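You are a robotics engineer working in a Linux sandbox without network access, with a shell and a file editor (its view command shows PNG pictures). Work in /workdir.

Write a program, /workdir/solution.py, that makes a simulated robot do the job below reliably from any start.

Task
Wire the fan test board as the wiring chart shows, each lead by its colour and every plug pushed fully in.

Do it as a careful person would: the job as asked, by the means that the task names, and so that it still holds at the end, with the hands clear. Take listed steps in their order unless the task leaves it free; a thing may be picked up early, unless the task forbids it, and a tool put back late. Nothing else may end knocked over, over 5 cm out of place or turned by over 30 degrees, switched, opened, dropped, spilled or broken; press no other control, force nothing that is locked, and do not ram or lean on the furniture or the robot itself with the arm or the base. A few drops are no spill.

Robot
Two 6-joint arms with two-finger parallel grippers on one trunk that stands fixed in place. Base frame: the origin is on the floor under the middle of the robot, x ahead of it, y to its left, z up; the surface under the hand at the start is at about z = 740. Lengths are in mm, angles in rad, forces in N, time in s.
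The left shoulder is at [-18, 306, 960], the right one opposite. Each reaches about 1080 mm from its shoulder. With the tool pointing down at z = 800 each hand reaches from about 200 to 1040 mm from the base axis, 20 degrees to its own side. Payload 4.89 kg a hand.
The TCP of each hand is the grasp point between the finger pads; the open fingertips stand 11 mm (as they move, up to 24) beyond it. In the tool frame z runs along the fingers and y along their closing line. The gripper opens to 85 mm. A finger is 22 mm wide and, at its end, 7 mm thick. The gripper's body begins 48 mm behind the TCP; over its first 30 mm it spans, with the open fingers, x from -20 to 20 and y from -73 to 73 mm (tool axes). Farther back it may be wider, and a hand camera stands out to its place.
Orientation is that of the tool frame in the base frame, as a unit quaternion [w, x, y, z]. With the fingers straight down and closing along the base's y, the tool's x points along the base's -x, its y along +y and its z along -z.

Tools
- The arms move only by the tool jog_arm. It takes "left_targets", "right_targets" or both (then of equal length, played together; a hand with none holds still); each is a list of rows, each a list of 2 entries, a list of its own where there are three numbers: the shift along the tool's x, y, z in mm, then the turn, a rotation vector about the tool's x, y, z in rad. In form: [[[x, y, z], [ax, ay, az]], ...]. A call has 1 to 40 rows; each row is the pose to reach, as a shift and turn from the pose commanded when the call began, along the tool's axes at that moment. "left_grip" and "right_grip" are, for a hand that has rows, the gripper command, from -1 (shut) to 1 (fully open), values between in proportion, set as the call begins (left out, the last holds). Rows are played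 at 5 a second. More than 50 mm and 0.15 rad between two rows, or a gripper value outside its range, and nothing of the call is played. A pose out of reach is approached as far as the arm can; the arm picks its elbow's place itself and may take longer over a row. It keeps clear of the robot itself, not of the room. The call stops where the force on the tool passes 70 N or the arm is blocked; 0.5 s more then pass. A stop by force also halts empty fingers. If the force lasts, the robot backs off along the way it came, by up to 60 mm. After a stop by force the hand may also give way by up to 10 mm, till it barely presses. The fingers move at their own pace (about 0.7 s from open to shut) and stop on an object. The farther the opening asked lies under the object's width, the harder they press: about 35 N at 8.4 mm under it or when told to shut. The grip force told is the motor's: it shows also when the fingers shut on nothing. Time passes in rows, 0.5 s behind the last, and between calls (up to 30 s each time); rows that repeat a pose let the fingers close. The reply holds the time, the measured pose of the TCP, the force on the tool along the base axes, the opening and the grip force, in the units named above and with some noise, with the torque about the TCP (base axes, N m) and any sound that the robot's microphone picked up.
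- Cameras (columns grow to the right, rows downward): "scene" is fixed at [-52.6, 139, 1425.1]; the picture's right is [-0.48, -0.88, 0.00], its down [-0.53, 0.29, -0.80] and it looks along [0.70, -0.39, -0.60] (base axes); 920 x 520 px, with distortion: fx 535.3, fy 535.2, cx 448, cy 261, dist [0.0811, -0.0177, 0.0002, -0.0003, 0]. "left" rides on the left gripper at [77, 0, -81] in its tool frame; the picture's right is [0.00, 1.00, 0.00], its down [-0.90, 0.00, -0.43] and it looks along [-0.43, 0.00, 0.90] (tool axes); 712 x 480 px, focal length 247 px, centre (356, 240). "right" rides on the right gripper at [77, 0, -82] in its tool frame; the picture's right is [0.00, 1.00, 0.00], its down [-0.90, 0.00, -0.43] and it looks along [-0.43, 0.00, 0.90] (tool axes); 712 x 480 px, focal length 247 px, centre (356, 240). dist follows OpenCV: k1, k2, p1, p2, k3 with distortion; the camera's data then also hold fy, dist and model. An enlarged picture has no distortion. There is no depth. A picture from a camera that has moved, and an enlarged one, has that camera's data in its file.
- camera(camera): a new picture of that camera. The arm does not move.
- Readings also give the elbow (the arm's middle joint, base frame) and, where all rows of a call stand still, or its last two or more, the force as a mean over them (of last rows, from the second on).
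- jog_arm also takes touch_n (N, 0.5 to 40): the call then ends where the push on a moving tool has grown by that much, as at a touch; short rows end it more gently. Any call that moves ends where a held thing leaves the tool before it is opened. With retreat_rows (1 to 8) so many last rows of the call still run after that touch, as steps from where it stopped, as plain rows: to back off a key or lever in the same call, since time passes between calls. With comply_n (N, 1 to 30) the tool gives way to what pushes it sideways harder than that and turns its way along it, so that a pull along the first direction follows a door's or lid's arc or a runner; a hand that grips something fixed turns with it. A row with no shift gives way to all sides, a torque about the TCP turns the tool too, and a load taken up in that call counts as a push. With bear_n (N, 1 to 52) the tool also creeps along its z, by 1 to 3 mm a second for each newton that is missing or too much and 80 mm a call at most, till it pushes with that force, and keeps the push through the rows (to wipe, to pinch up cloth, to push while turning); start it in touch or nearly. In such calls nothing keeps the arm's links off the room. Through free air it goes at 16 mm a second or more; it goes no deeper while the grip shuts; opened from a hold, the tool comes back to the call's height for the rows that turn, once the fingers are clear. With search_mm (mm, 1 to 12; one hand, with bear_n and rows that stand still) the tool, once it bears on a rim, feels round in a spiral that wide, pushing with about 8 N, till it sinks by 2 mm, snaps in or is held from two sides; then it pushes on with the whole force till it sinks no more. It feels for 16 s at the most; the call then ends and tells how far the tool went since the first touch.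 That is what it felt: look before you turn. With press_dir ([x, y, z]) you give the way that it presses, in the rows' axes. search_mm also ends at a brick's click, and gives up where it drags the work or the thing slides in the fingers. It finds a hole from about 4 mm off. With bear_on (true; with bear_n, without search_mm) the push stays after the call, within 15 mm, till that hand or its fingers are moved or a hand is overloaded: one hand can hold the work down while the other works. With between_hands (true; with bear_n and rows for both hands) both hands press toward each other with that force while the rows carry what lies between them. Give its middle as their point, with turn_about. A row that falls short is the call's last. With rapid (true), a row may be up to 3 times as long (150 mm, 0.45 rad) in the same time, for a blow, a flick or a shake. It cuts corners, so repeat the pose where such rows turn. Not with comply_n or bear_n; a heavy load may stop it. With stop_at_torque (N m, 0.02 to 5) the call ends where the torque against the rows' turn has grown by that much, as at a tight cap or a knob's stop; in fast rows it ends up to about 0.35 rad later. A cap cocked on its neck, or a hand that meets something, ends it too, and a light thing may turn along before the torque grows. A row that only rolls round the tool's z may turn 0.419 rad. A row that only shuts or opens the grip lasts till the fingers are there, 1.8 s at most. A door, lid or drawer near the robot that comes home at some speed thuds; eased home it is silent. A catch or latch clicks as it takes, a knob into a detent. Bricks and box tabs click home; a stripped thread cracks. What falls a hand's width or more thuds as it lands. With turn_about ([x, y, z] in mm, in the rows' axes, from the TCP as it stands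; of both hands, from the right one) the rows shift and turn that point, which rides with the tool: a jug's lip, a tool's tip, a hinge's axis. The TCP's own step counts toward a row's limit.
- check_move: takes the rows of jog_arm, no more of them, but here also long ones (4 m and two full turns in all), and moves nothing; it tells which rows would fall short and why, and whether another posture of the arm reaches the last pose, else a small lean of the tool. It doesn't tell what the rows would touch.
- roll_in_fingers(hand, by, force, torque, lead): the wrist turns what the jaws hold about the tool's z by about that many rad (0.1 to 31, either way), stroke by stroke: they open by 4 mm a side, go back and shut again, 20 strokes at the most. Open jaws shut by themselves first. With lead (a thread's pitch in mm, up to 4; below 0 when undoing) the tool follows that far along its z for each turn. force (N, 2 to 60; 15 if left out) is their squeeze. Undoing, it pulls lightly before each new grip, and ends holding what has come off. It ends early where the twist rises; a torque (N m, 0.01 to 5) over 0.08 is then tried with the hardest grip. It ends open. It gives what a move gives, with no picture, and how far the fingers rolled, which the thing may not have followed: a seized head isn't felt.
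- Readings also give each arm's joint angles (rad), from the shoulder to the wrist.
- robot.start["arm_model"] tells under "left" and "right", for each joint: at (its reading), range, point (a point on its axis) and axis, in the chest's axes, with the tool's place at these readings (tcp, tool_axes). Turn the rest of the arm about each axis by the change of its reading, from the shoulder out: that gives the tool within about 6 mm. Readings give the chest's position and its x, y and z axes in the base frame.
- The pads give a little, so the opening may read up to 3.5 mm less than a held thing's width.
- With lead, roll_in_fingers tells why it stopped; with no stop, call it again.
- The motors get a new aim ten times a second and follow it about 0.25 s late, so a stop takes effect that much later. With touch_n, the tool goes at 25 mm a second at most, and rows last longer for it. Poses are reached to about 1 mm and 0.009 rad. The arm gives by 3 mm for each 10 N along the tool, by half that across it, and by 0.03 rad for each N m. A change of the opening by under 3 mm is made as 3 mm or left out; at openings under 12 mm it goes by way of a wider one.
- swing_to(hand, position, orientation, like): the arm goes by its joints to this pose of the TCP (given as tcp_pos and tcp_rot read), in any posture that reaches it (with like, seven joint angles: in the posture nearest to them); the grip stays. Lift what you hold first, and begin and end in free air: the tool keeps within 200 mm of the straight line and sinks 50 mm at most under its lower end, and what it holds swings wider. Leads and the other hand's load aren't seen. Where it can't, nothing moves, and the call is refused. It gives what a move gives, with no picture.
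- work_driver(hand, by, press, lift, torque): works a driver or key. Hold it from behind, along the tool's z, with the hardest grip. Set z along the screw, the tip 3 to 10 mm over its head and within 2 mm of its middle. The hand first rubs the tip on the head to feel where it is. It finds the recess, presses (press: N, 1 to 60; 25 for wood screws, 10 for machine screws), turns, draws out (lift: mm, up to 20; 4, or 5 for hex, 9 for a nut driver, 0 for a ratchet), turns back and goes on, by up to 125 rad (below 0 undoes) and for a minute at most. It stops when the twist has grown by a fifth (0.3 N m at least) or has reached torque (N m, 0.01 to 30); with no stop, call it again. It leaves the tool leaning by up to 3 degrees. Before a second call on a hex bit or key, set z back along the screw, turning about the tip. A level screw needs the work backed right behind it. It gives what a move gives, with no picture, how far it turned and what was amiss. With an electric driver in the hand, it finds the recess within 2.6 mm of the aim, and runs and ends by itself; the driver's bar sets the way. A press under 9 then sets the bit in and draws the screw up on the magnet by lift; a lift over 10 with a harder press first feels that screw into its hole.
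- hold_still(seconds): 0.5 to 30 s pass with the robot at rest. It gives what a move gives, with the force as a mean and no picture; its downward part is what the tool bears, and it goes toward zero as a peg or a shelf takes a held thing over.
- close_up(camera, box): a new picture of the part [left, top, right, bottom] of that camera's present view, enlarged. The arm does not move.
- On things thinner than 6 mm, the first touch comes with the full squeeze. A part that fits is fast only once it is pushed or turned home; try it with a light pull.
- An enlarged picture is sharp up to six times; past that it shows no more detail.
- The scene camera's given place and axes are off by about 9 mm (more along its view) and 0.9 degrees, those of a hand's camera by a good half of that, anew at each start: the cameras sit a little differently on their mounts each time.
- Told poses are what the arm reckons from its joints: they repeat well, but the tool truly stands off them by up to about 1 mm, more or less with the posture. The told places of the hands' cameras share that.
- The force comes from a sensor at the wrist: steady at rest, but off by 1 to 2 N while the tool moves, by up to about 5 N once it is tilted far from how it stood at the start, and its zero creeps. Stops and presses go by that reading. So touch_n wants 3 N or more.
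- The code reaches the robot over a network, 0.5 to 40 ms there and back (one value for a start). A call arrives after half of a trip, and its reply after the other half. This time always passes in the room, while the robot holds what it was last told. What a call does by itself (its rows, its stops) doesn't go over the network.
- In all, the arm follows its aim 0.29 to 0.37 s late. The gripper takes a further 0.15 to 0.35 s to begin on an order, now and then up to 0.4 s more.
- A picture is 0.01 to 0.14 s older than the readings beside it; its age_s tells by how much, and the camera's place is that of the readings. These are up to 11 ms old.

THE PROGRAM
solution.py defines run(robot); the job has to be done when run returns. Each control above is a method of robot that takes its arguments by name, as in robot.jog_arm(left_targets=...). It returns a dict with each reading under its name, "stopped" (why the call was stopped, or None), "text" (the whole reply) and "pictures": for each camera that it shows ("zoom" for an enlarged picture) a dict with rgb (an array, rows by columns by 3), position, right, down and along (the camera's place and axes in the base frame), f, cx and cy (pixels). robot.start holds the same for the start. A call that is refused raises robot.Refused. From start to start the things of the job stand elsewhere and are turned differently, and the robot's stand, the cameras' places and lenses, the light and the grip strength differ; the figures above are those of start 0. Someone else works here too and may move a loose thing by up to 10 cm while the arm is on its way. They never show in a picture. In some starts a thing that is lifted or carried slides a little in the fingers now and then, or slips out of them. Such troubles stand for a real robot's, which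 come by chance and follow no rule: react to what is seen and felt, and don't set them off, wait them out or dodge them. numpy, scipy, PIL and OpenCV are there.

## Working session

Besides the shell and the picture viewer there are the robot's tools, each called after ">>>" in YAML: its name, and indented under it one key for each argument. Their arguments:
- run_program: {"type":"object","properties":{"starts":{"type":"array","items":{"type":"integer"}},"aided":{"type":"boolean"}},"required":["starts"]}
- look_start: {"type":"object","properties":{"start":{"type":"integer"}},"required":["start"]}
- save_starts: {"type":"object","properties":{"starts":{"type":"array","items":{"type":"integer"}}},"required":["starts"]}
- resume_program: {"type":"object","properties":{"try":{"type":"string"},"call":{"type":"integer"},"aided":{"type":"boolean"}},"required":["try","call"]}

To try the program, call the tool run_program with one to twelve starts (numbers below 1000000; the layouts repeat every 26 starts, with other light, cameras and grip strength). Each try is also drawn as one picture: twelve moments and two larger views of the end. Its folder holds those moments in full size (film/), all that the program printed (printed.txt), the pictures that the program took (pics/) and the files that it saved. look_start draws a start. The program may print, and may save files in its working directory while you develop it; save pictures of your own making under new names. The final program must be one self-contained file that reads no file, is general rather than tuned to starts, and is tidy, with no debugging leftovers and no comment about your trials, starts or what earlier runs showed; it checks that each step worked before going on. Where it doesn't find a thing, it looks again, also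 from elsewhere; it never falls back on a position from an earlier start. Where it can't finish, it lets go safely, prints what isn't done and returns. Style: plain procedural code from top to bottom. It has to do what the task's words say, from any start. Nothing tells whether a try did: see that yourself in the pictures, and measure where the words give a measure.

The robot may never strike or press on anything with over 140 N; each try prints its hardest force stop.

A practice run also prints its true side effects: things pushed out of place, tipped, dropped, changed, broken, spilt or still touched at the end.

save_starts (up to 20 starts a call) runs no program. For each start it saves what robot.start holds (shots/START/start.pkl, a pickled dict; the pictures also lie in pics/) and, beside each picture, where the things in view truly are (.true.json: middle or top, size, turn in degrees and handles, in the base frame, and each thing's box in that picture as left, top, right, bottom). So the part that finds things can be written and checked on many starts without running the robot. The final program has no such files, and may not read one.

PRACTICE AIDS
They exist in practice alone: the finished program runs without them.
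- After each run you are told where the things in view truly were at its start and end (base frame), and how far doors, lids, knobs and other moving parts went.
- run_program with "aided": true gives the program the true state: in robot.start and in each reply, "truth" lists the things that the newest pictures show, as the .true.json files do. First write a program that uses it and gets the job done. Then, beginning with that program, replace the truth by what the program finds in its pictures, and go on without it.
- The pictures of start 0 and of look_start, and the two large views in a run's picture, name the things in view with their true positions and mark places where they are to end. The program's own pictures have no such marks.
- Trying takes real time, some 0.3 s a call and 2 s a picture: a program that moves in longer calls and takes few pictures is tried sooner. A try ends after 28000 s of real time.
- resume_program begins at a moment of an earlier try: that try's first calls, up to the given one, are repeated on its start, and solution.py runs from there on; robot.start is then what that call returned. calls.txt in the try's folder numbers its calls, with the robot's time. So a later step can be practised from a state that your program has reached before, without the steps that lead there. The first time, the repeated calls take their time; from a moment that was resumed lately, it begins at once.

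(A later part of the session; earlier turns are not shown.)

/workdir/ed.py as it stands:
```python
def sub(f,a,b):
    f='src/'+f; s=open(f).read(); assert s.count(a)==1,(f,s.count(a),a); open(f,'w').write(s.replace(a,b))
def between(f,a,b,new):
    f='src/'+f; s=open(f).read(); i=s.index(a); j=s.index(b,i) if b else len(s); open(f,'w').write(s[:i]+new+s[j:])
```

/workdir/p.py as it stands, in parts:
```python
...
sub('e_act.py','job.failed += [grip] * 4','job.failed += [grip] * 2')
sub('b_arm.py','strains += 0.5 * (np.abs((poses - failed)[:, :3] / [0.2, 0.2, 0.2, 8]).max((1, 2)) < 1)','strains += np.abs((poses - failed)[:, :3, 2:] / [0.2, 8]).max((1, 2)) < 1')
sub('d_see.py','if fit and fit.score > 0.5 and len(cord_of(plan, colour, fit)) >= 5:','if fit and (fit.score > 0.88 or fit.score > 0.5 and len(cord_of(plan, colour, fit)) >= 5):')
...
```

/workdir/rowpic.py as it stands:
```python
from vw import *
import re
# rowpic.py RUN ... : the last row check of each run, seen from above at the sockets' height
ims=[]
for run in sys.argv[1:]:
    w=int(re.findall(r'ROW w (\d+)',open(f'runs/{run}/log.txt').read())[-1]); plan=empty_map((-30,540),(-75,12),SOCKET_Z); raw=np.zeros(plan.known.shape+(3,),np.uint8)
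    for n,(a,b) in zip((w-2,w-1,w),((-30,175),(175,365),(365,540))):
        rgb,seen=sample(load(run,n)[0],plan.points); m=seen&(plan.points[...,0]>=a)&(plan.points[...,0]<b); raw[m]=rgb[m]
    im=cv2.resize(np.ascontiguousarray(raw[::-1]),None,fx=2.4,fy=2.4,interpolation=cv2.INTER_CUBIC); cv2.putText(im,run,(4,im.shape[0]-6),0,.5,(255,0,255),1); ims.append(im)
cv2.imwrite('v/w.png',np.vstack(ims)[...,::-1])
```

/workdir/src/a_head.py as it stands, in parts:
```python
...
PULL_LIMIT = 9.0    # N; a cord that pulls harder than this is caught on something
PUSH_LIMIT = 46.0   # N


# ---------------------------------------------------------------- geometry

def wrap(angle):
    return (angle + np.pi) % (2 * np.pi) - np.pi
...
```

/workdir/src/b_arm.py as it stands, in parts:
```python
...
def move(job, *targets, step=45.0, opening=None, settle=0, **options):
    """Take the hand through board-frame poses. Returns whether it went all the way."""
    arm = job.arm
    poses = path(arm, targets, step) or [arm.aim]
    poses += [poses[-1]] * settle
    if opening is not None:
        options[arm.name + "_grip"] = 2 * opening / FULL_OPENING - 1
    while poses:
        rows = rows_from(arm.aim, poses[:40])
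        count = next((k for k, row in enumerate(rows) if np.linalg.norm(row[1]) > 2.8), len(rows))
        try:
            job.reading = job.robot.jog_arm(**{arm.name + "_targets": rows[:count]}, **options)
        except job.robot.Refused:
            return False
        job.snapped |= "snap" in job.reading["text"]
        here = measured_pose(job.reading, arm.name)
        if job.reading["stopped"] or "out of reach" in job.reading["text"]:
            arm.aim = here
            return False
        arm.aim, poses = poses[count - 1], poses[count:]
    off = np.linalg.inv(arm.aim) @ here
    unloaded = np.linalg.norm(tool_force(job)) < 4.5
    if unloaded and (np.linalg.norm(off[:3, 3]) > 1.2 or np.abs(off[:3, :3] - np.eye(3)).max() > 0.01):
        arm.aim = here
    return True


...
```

View /workdir/v/w.png

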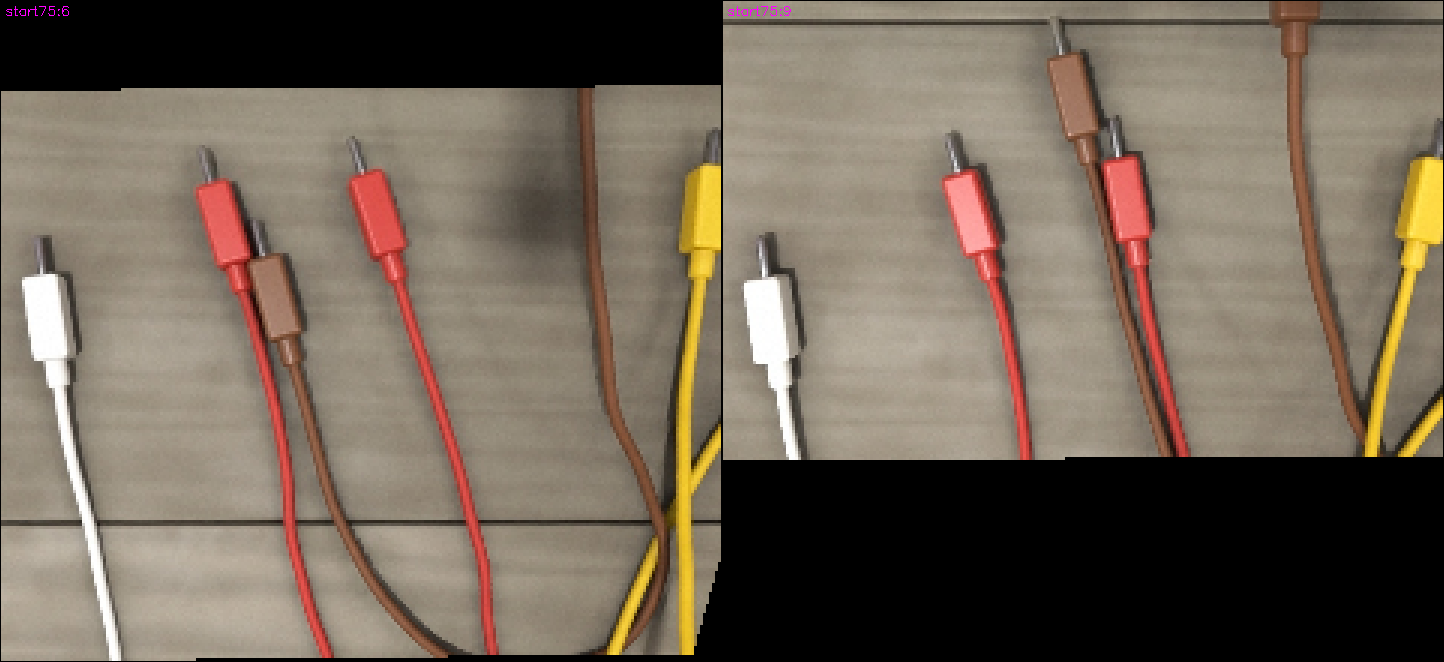

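```bash
cd /workdir && python rowpic.py 039_start75 039_start76 039_start71 039_start74 2>&1 | tail -2; cat src/d_see.py
```

```text
# ---------------------------------------------------------------- seeing the leads

def over_bench(layer, usable):
    """How far each value of a layer lies above the bench's value round about."""
    middle = np.median(layer[usable])
    levels = np.clip((layer - middle) * 100 + 128.5, 0, 255)
    blanks = 255 * (np.indices(layer.shape).sum(0) % 2)
    around = cv2.medianBlur(np.where(usable, levels, blanks).astype(np.uint8), 45)
    return layer - middle - (around - 128.0) / 100


def beyond(value, level, width):
    """A soft step from 0 to 1 as the value passes the level."""
    return np.clip((value - level) / width + 0.5, 0, 1)


def near_white(rgb, bare):
    """How surely each pixel is far paler than the bench, or as pale as the camera can show."""
    weakest = np.log(rgb.min(-1) + 10)
    paleness = over_bench(weakest, bare)
    headroom = np.log(265) - weakest + paleness
    return beyond(paleness / np.clip(0.82 * headroom, 0.08, 0.35), 1, 0.2)


def colour_masks(rgb, usable):
    """How surely each pixel shows each lead's colour, judged against the bench's own colour."""
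    cast = np.median(rgb[usable] / (rgb[usable].mean(-1, keepdims=True) + 1), axis=0)
    light = np.log(rgb / cast + 10)
    bare = usable & (np.ptp(light, axis=-1) < 0.25)
    bright = beyond(over_bench(light.mean(-1), bare), 0.13, 0.08)
    overexposed = beyond(rgb[..., :2].min(-1), 248, 6)
    washed_out = np.maximum(bright, overexposed)
    tint = (over_bench(light[..., 0] - light[..., 1], bare)
            + 1j * over_bench(light[..., 1] - light[..., 2], bare))
    from_white = tint - WHITE_TINT
    nearest = np.abs(wrap(np.angle(from_white)[..., None] - np.radians(list(HUES.values())))).argmin(-1)
    vivid = np.minimum(np.abs(tint), np.abs(from_white))
    chroma = np.ptp(rgb / cast, axis=-1)
    unblurred = beyond(chroma / (cv2.dilate(chroma, np.ones((7, 7))) + 1), 0.36, 0.15)
    glare = beyond(over_bench(light.max(-1), bare), 0.13, 0.08) * beyond(np.abs(from_white), 0.07, 0.04)
    disc = cv2.getStructuringElement(cv2.MORPH_ELLIPSE, (11, 11))
    masks = {}
    for k, name in enumerate(HUES):
        plain = (nearest == k) * unblurred * beyond(vivid, 0.25 - 0.13 * washed_out * (name != "blue"), 0.1)
        beside = cv2.dilate(plain, disc)
        masks[name] = np.max([plain, (nearest == k) * glare * beside,
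                              overexposed * cv2.erode(beside, disc)], 0)
    sheen = (nearest <= 1) * glare * (1 - beyond(vivid, 0.2, 0.06))
    fringe = cv2.dilate(np.maximum(masks["red"] * (1 - sheen), masks["yellow"]), np.ones((3, 3)))
    brown = (nearest <= 1) * beyond(tint.real, 0.11, 0.06) * (1 - fringe) * (1 - sheen)
    masks["brown"] = brown + sheen * cv2.dilate(brown, disc)
    masks["red"] *= 1 - masks["brown"]
    white = np.maximum(bright * beyond(-tint.imag, 0.04, 0.04), near_white(rgb, bare))
    masks["white"] = white * (1 - np.max(list(masks.values()), 0))
    return {name: (mask * usable).astype(np.float32) for name, mask in masks.items()}


def box_corners(box):
    return np.array([[u, d, z] for u in box[:2] for d in box[2:4] for z in box[4:]], float)


def plug_box(socket):
    """The room that a plug takes up in this socket."""
    u = SOCKETS[socket]
    return [u - 6, u + 6, SLEEVE_END - BODY_HALF, 0, SOCKET_Z - 6, SOCKET_Z + 6]


def hidden(view, tool, boxes, points):
    """Which of these points lie behind the hand or one of the boxes in the picture."""
    cover = np.zeros(view.rgb.shape[:2], np.uint8)
    to_camera = np.linalg.inv(view.pose)
    for box in boxes:
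        corners = box_corners(box)
        if apply(to_camera, corners)[:, 2].min() > 20 and box[0] > BENCH_U[0]:
            cv2.fillConvexPoly(cover, cv2.convexHull(project(view, corners).astype(np.int32)), 1)
    for *centre, radius in hand_spheres()[:-6]:
        centre = apply(tool, centre)
        size = 1.4 * radius * view.f / apply(to_camera, centre)[2]
        cv2.circle(cover, project(view, centre).astype(int).tolist(), int(size), 1, -1)
    return cv2.remap(cover, project(view, points).astype(np.float32), None, cv2.INTER_NEAREST) > 0


def empty_map(u_range, d_range, z):
    """A chart of what lies at this height, one pixel to the mm: rows along d, columns along u."""
    u, d = np.meshgrid(np.arange(*u_range, dtype=float), np.arange(*d_range, dtype=float))
    return SimpleNamespace(
        points=np.stack([u, d, np.full_like(u, z)], -1), corner=np.array([u[0, 0], d[0, 0]]),
        masks={name: np.zeros(u.shape, np.float32) for name in CHART},
        known=np.zeros(u.shape, bool), slant=np.zeros((*u.shape, 2)), plugs={})


def paint(plan, view, tool, boxes):
    """Enter a picture into a map."""
    rgb, seen = sample(view, plan.points)
    usable = seen & ~hidden(view, tool, boxes, plan.points)
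    if usable.sum() < 2000:
        return
    for name, mask in colour_masks(rgb, usable).items():
        plan.masks[name][usable] = mask[usable]
    rays = plan.points[usable] - view.pose[:3, 3]
    plan.slant[usable] = rays[:, :2] / rays[:, 2:]
    plan.known |= usable


def read_map(plan, layer, points):
    """A layer's values at board-frame points of any shape."""
    pixels = (np.asarray(points)[..., :2] - plan.corner).astype(np.float32)
    rows = pixels.reshape(-1, pixels.shape[-2], 2)
    return cv2.remap(layer.astype(np.float32), rows, None, cv2.INTER_LINEAR).reshape(pixels.shape[:-1])


def stroke(plan, layer, points, value, width):
    """Draw a line through these places into one of a map's layers."""
    return cv2.polylines(layer, [np.round(points - plan.corner).astype(np.int32)], False, value, width)


def slant_at(plan, at):
    """How far a point seems to shift in the map for each mm that it lies lower."""
    return np.array([read_map(plan, plan.slant[..., k], [at])[0] for k in (0, 1)])


def any_lead(plan):
    return np.max(list(plan.masks.values()), 0)


def outside_plug(offsets, heading, slant, levels=(-1, -0.5, 0, 0.5, 1)):
    """How far these offsets from a plug's middle lie outside its outline, seen at this slant."""
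    ahead = forward(heading)[:2]
    gaps = []
    for middle, half_length, half_width in ((0, BODY_HALF, 6.0), (-18.5, 4.5, 3.5), (-27, 4, 2.0)):
        for level in levels:
            local = offsets + level * half_width * slant
            gaps.append(np.maximum(np.abs(local @ ahead - middle) - half_length,
                                   np.abs(local @ [ahead[1], -ahead[0]]) - half_width))
    return np.min(gaps, 0)


def fit_plug(plan, colour, near, headings, reach, front=np.inf, twin=None):
    """The pose of a plug's outline that agrees best with the map, close to a place.

    Other leads across it count for nothing, nor do its twin beside it or a white plug's shaded sides.
    """
    evidence = plan.masks[colour] - (1 - any_lead(plan)) * plan.known
    size = 36
    offsets = np.stack(np.meshgrid(*[np.arange(-size, size + 1.0)] * 2), -1)
    window = np.stack(np.meshgrid(*[np.arange(-size - reach, size + reach + 1.0)] * 2), -1)
    patch = read_map(plan, evidence, near + window)
    if twin:
        patch *= outside_plug(near + window - twin.at, twin.heading, twin.slant) > 1
    slant = slant_at(plan, near)
    fits = []
    for heading in headings:
        gap = outside_plug(offsets, heading, slant)
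        on_top = outside_plug(offsets, heading, slant, [1]) < 0
        along = offsets @ forward(heading)[:2]
        weights = np.clip(-gap, -1, 1) * (gap < 4) * np.where(along < -15, 1.5, 1)
        weights *= (along > -31) & (along < front)
        weights *= on_top | (gap > 0) | (colour != "white")
        score = cv2.matchTemplate(patch, (weights / np.abs(weights).sum()).astype(np.float32),
                                  cv2.TM_CCORR)
        for i, j, value in peaks(score, 0.1, 3)[:1]:
            fits.append(SimpleNamespace(at=near + [j - reach, i - reach], heading=wrap(heading),
                                        slant=slant, score=value))
    return max(fits, key=lambda fit: fit.score, default=None)


def trace_cord(plan, colour, at, heading):
    """Places along a cord, 5 mm apart from here on backward, each with the heading back to here."""
    bends = np.linspace(-0.6, 0.6, 13)
    cord, lost = [], 0
    while len(cord) < CORD_LENGTH / 5 - 2 and lost < 5:
        ways = np.array([-forward(heading + bend)[:2] for bend in bends])
        support = read_map(plan, plan.masks[colour], at + ways[:, None] * [[3], [5], [7], [10]]).mean(1)
        best = (np.convolve(support, [0.25, 0.5, 0.25], "same") - 0.2 * np.abs(bends)).argmax()
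        at, heading = at + 5 * ways[best], heading + bends[best]
        lost = 0 if support[best] > 0.3 else lost + 1
        cord.append((at, heading))
    return cord[:len(cord) - lost]


def along_plug(plug, distance):
    return plug.at + distance * forward(plug.heading)[:2]


def cord_of(plan, colour, plug):
    return trace_cord(plan, colour, along_plug(plug, SLEEVE_END), plug.heading)


def plug_near(plan, colour, near, reach, twin=None):
    """The likeliest plug round about a place, or None. Unless it is plain, its cord must show too."""
    rough = fit_plug(plan, colour, near, np.radians(np.arange(0, 360, 10)), reach, twin=twin)
    if rough is None:
        return None
    for flip in (0, np.pi):
        headings = rough.heading + flip + np.radians(np.arange(-8, 9))
        fit = fit_plug(plan, colour, rough.at, headings, 5, twin=twin)
        if fit and (fit.score > 0.88 or fit.score > 0.5 and len(cord_of(plan, colour, fit)) >= 5):
            return fit
    return None


def find_plugs(plan, colour):
    """The plugs of this colour that lie in a map, clearest first. An unclear one may be one of a pair."""
    fits = []
    for i, j, _ in peaks(cv2.GaussianBlur(plan.masks[colour], (0, 0), 5.5), 0.45, 13)[:8]:
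        fit = plug_near(plan, colour, plan.corner + [j, i], 9)
        fits.append(fit)
        if fit and fit.score < 0.85 and (twin := plug_near(plan, colour, fit.at, 30, fit)):
            fits += [twin, plug_near(plan, colour, fit.at, 9, twin)]
    plugs = []
    for fit in sorted(filter(None, fits), key=lambda fit: -fit.score):
        if fit.score > 0.63 and all(np.linalg.norm(fit.at - plug.at) > 10 for plug in plugs):
            plugs.append(fit)
    return plugs


def note_plugs(job):
    """Find the loose plugs in the bench's map."""
    for colour in CHART:
        count = len(open_sockets(job, colour))
        job.bench.plugs[colour] = find_plugs(job.bench, colour)[:count] if count else []


def clutter_map(plan, colour, own=None):
    """What a finger must not come down on: other leads, and the pins of all plugs but this one."""
    clutter = np.max([mask for name, mask in plan.masks.items() if name != colour], 0)
    for plugs in plan.plugs.values():
        for plug in plugs:
            if plug is not own:
                stroke(plan, clutter, [along_plug(plug, BODY_HALF), along_plug(plug, PIN_TIP)], 1, 4)
    return clutter


def plug_stands_out(plan, colour, socket):
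    """How far a plug of this colour stands out of the socket, by its rear end. None if there is none."""
    fit = fit_plug(plan, colour, np.array([SOCKETS[socket], -BODY_HALF - 5]), [0.0], 11, front=-2)
    if fit is None or fit.score < 0.5 or abs(fit.at[0] - SOCKETS[socket]) > 4:
        return None
    return -BODY_HALF - fit.at[1]


def looks_empty(job, socket):
    """Whether this socket's whole ring shows from the front."""
    u = SOCKETS[socket]
    choice = confirmed(job, [option(abs(heading), [viewpoint([u, 0, SOCKET_Z], 230, heading, 0.6)])
                             for heading in (0, 0.4, -0.4, 0.8, -0.8)])
    if choice is None or not travel(job, choice.poses[0], opening=22):
        return False
    view = look(job, [[u - 50, 0, SOCKET_Z], [u + 50, 0, SOCKET_Z]])
    return len(find_rings(view, u - 7, u + 7, 7)) > 0


def in_the_way(job):
    """The board's parts and the seated plugs, as boxes."""
    return np.array([*OBSTACLES, *map(plug_box, job.seated)], float)


def overlook(job, target, height, headings=(0, 0.8, -0.8, 1.5, -1.5), tilts=(0, -0.3, 0.3)):
    """Bring the camera to this height, as nearly over the target as it can. Returns whether it got there."""
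    mount = job.arm.mount
    steps = (0, 40, -40, 90, -90, 150, -150, 230, -230)
    options = []
    for heading, tilt in product(headings, tilts):
        rotation = attitude(heading, tilt)
        for du, dd in product(steps, steps):
            eye = np.array([target[0] + du, target[1] + dd, height])
            x, y, z = (rotation @ mount[:3, :3]).T @ (target - eye)
            if abs(x) < 0.8 * z and -0.65 * z < y < -0.1 * z:
                pose = frame(eye - rotation @ mount[:3, 3], rotation)
                options.append(option(np.hypot(du, dd) / 100 + 0.4 * abs(heading) + abs(tilt), [pose]))
    choice = confirmed(job, options)
    return choice is not None and travel(job, choice.poses[0], opening=22)


def scan(job, plan, u_range, d_range, boxes):
    """Take an enlarged picture of this part of a map and enter it."""
    corners = [[u, d, plan.points[0, 0, 2]] for u in u_range for d in d_range]
    paint(plan, look(job, corners), tool_pose(job), boxes)


def survey(job):
    """Map the whole bench afresh from high above."""
    overlook(job, np.array([250, -235, 0.0]), 400, [0], [0])
    job.bench = empty_map(BENCH_U, BENCH_D, PLUG_WIDTH / 2)
    for half in ((BENCH_U[0], 270), (230, BENCH_U[1])):
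        scan(job, job.bench, half, (BENCH_D[0], 70), in_the_way(job))
    note_plugs(job)


def look_closer(job, at, reach=95):
    """Map a part of the bench again from right above it."""
    overlook(job, np.array([*at, 0.0]), 270)
    scan(job, job.bench, (at[0] - reach, at[0] + reach), (at[1] - reach, at[1] + reach),
         in_the_way(job))
    note_plugs(job)
```

View /workdir/v/w.png

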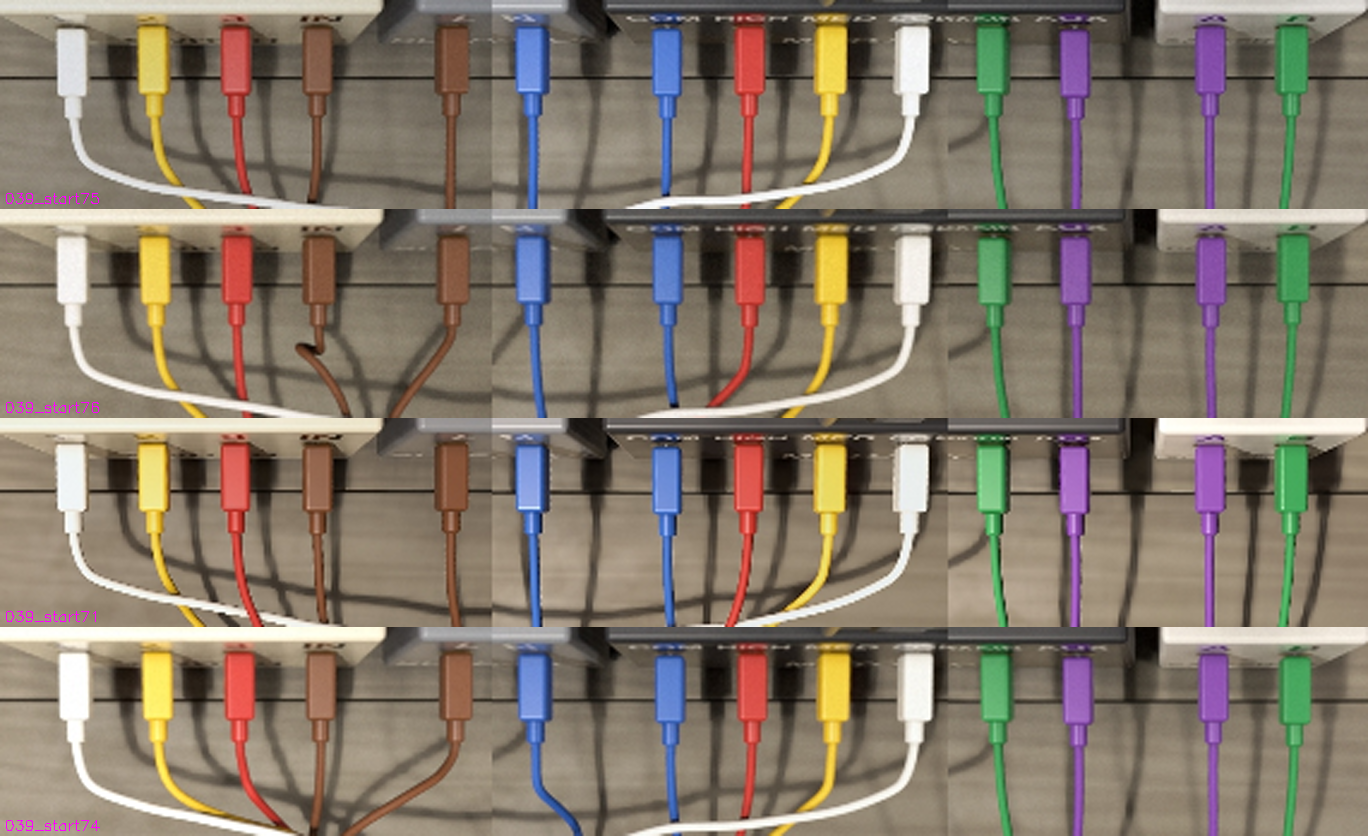

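```bash
cd /workdir && ls runs/039_start74 | grep -v -E "^(w|c)[0-9]" ; cat runs/0{22,24,27,39}*/log.txt | grep -o -E "stopped in row.*" | sed -E 's/[0-9.]+/N/g; s/(left|right) hand/H/' | cut -c1-130 | sort | uniq -c | sort -rn; grep -h -E "left the|slipped|leaves" runs/039*/log.txt | cut -c1-330; sed -n 517p src/e_act.py; sed -n 545p src/e_act.py; cat build.sh
```

```text
calls.txt
film
film.png
log.txt
pics
printed.txt
solution.py
    782 stopped in row N (H): the force on the tool changed by as much as was asked; the commanded pose now lies on the row's line, as far
     16 stopped in row N (H): it sank and bears again, or is held from two sides; the commanded pose is now the measured one
      7 stopped in row N (H): the arm was blocked (forearm on something outside); the commanded pose is now t
      3 stopped in row N (H): the held thing left the tool; the commanded pose is now the measured one
      2 stopped in row N (H): the arm was blocked; the commanded pose is now the measured one
      1 stopped in row N (H): the force on the tool passed its limit at N N (the readings are from after the stop); the commanded pose is 
      1 stopped in row N (H): it sank and bears again, or is held from two sides; the commanded p
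  50.7    mv STOP {'touch_n': 9.0} at [119.6, -128.0, 56.8] to [102.0, -47.5, 73.1] F [-0.5, -0.2, 1.1] op 0.0 stopped in row 4 (right hand): the held thing left the tool; the commanded pose is now the measured one
    """Ways to lift a plug that is held by its pin, or by the cord close behind it, and to lay it elsewhere."""
    """Move a lead by its cord or a pin, so that a loose plug comes to lie clear of the others and in reach."""
cd /workdir; cat src/[a-f]_*.py > lib.py; if [ "$1" = final ]; then cp lib.py solution.py; else cat lib.py src/z_dbg.py > solution.py; fi; python -c "import lib"
```

```bash
cd /workdir && python - <<'EOF'
from ed import *
sub('a_head.py','PUSH_LIMIT = 46.0   # N\n','''PUSH_LIMIT = 46.0   # N

# Words in the robot's replies that the operator should hear of.
WARNINGS = {"leant on": "The arm touched something.", "was blocked": "The arm was blocked.",
            "left the tool": "A lead slipped from the fingers."}
''')
sub('b_arm.py','''        job.snapped |= "snap" in job.reading["text"]
''','''        job.snapped |= "snap" in job.reading["text"]
        for words, warning in WARNINGS.items():
            if words in job.reading["text"]:
                print(warning)
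''')
sub('e_act.py','"""Ways to lift a plug that is held by its pin, or by the cord close behind it, and to lay it elsewhere."""','"""Ways to lift a plug by its pin, or by the cord close behind it, and to lay it elsewhere."""')
sub('e_act.py','"""Move a lead by its cord or a pin, so that a loose plug comes to lie clear of the others and in reach."""','"""Move a lead by its cord or a pin, so that a loose plug lies clear of the others and in reach."""')
EOF
sh build.sh final; cp -r src old/src_040; python unused.py; awk 'length>109 {print FILENAME": "FNR}' solution.py; grep -n -E "open\(|pickle|DEBUG|print\(|import " solution.py; grep -n -i -E "#.*(start|trial|run )" solution.py; wc -l solution.py; md5sum solution.py
```

```text
unused run
7:from itertools import combinations, permutations, product, zip_longest
8:from types import SimpleNamespace
10:import cv2
11:import numpy as np
12:from scipy.optimize import least_squares
13:from scipy.spatial.transform import Rotation
328:                print(warning)
974:def footprint(pose, opening):
1314:        caught = read_map(plan, clutter, footprint(pose, 12)).sum()
1342:                caught = read_map(plan, clutter, footprint(poses[0], opening)).sum()
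1663:        print("Not done: the test board was not found, so no lead is wired.")
1672:    print("Not done: no plug " + ", ".join(missing) + "." if missing else "All 14 plugs are seated.")
1672 solution.py
630f1065bfe7e2bd06c352e949f6edee  solution.py
```

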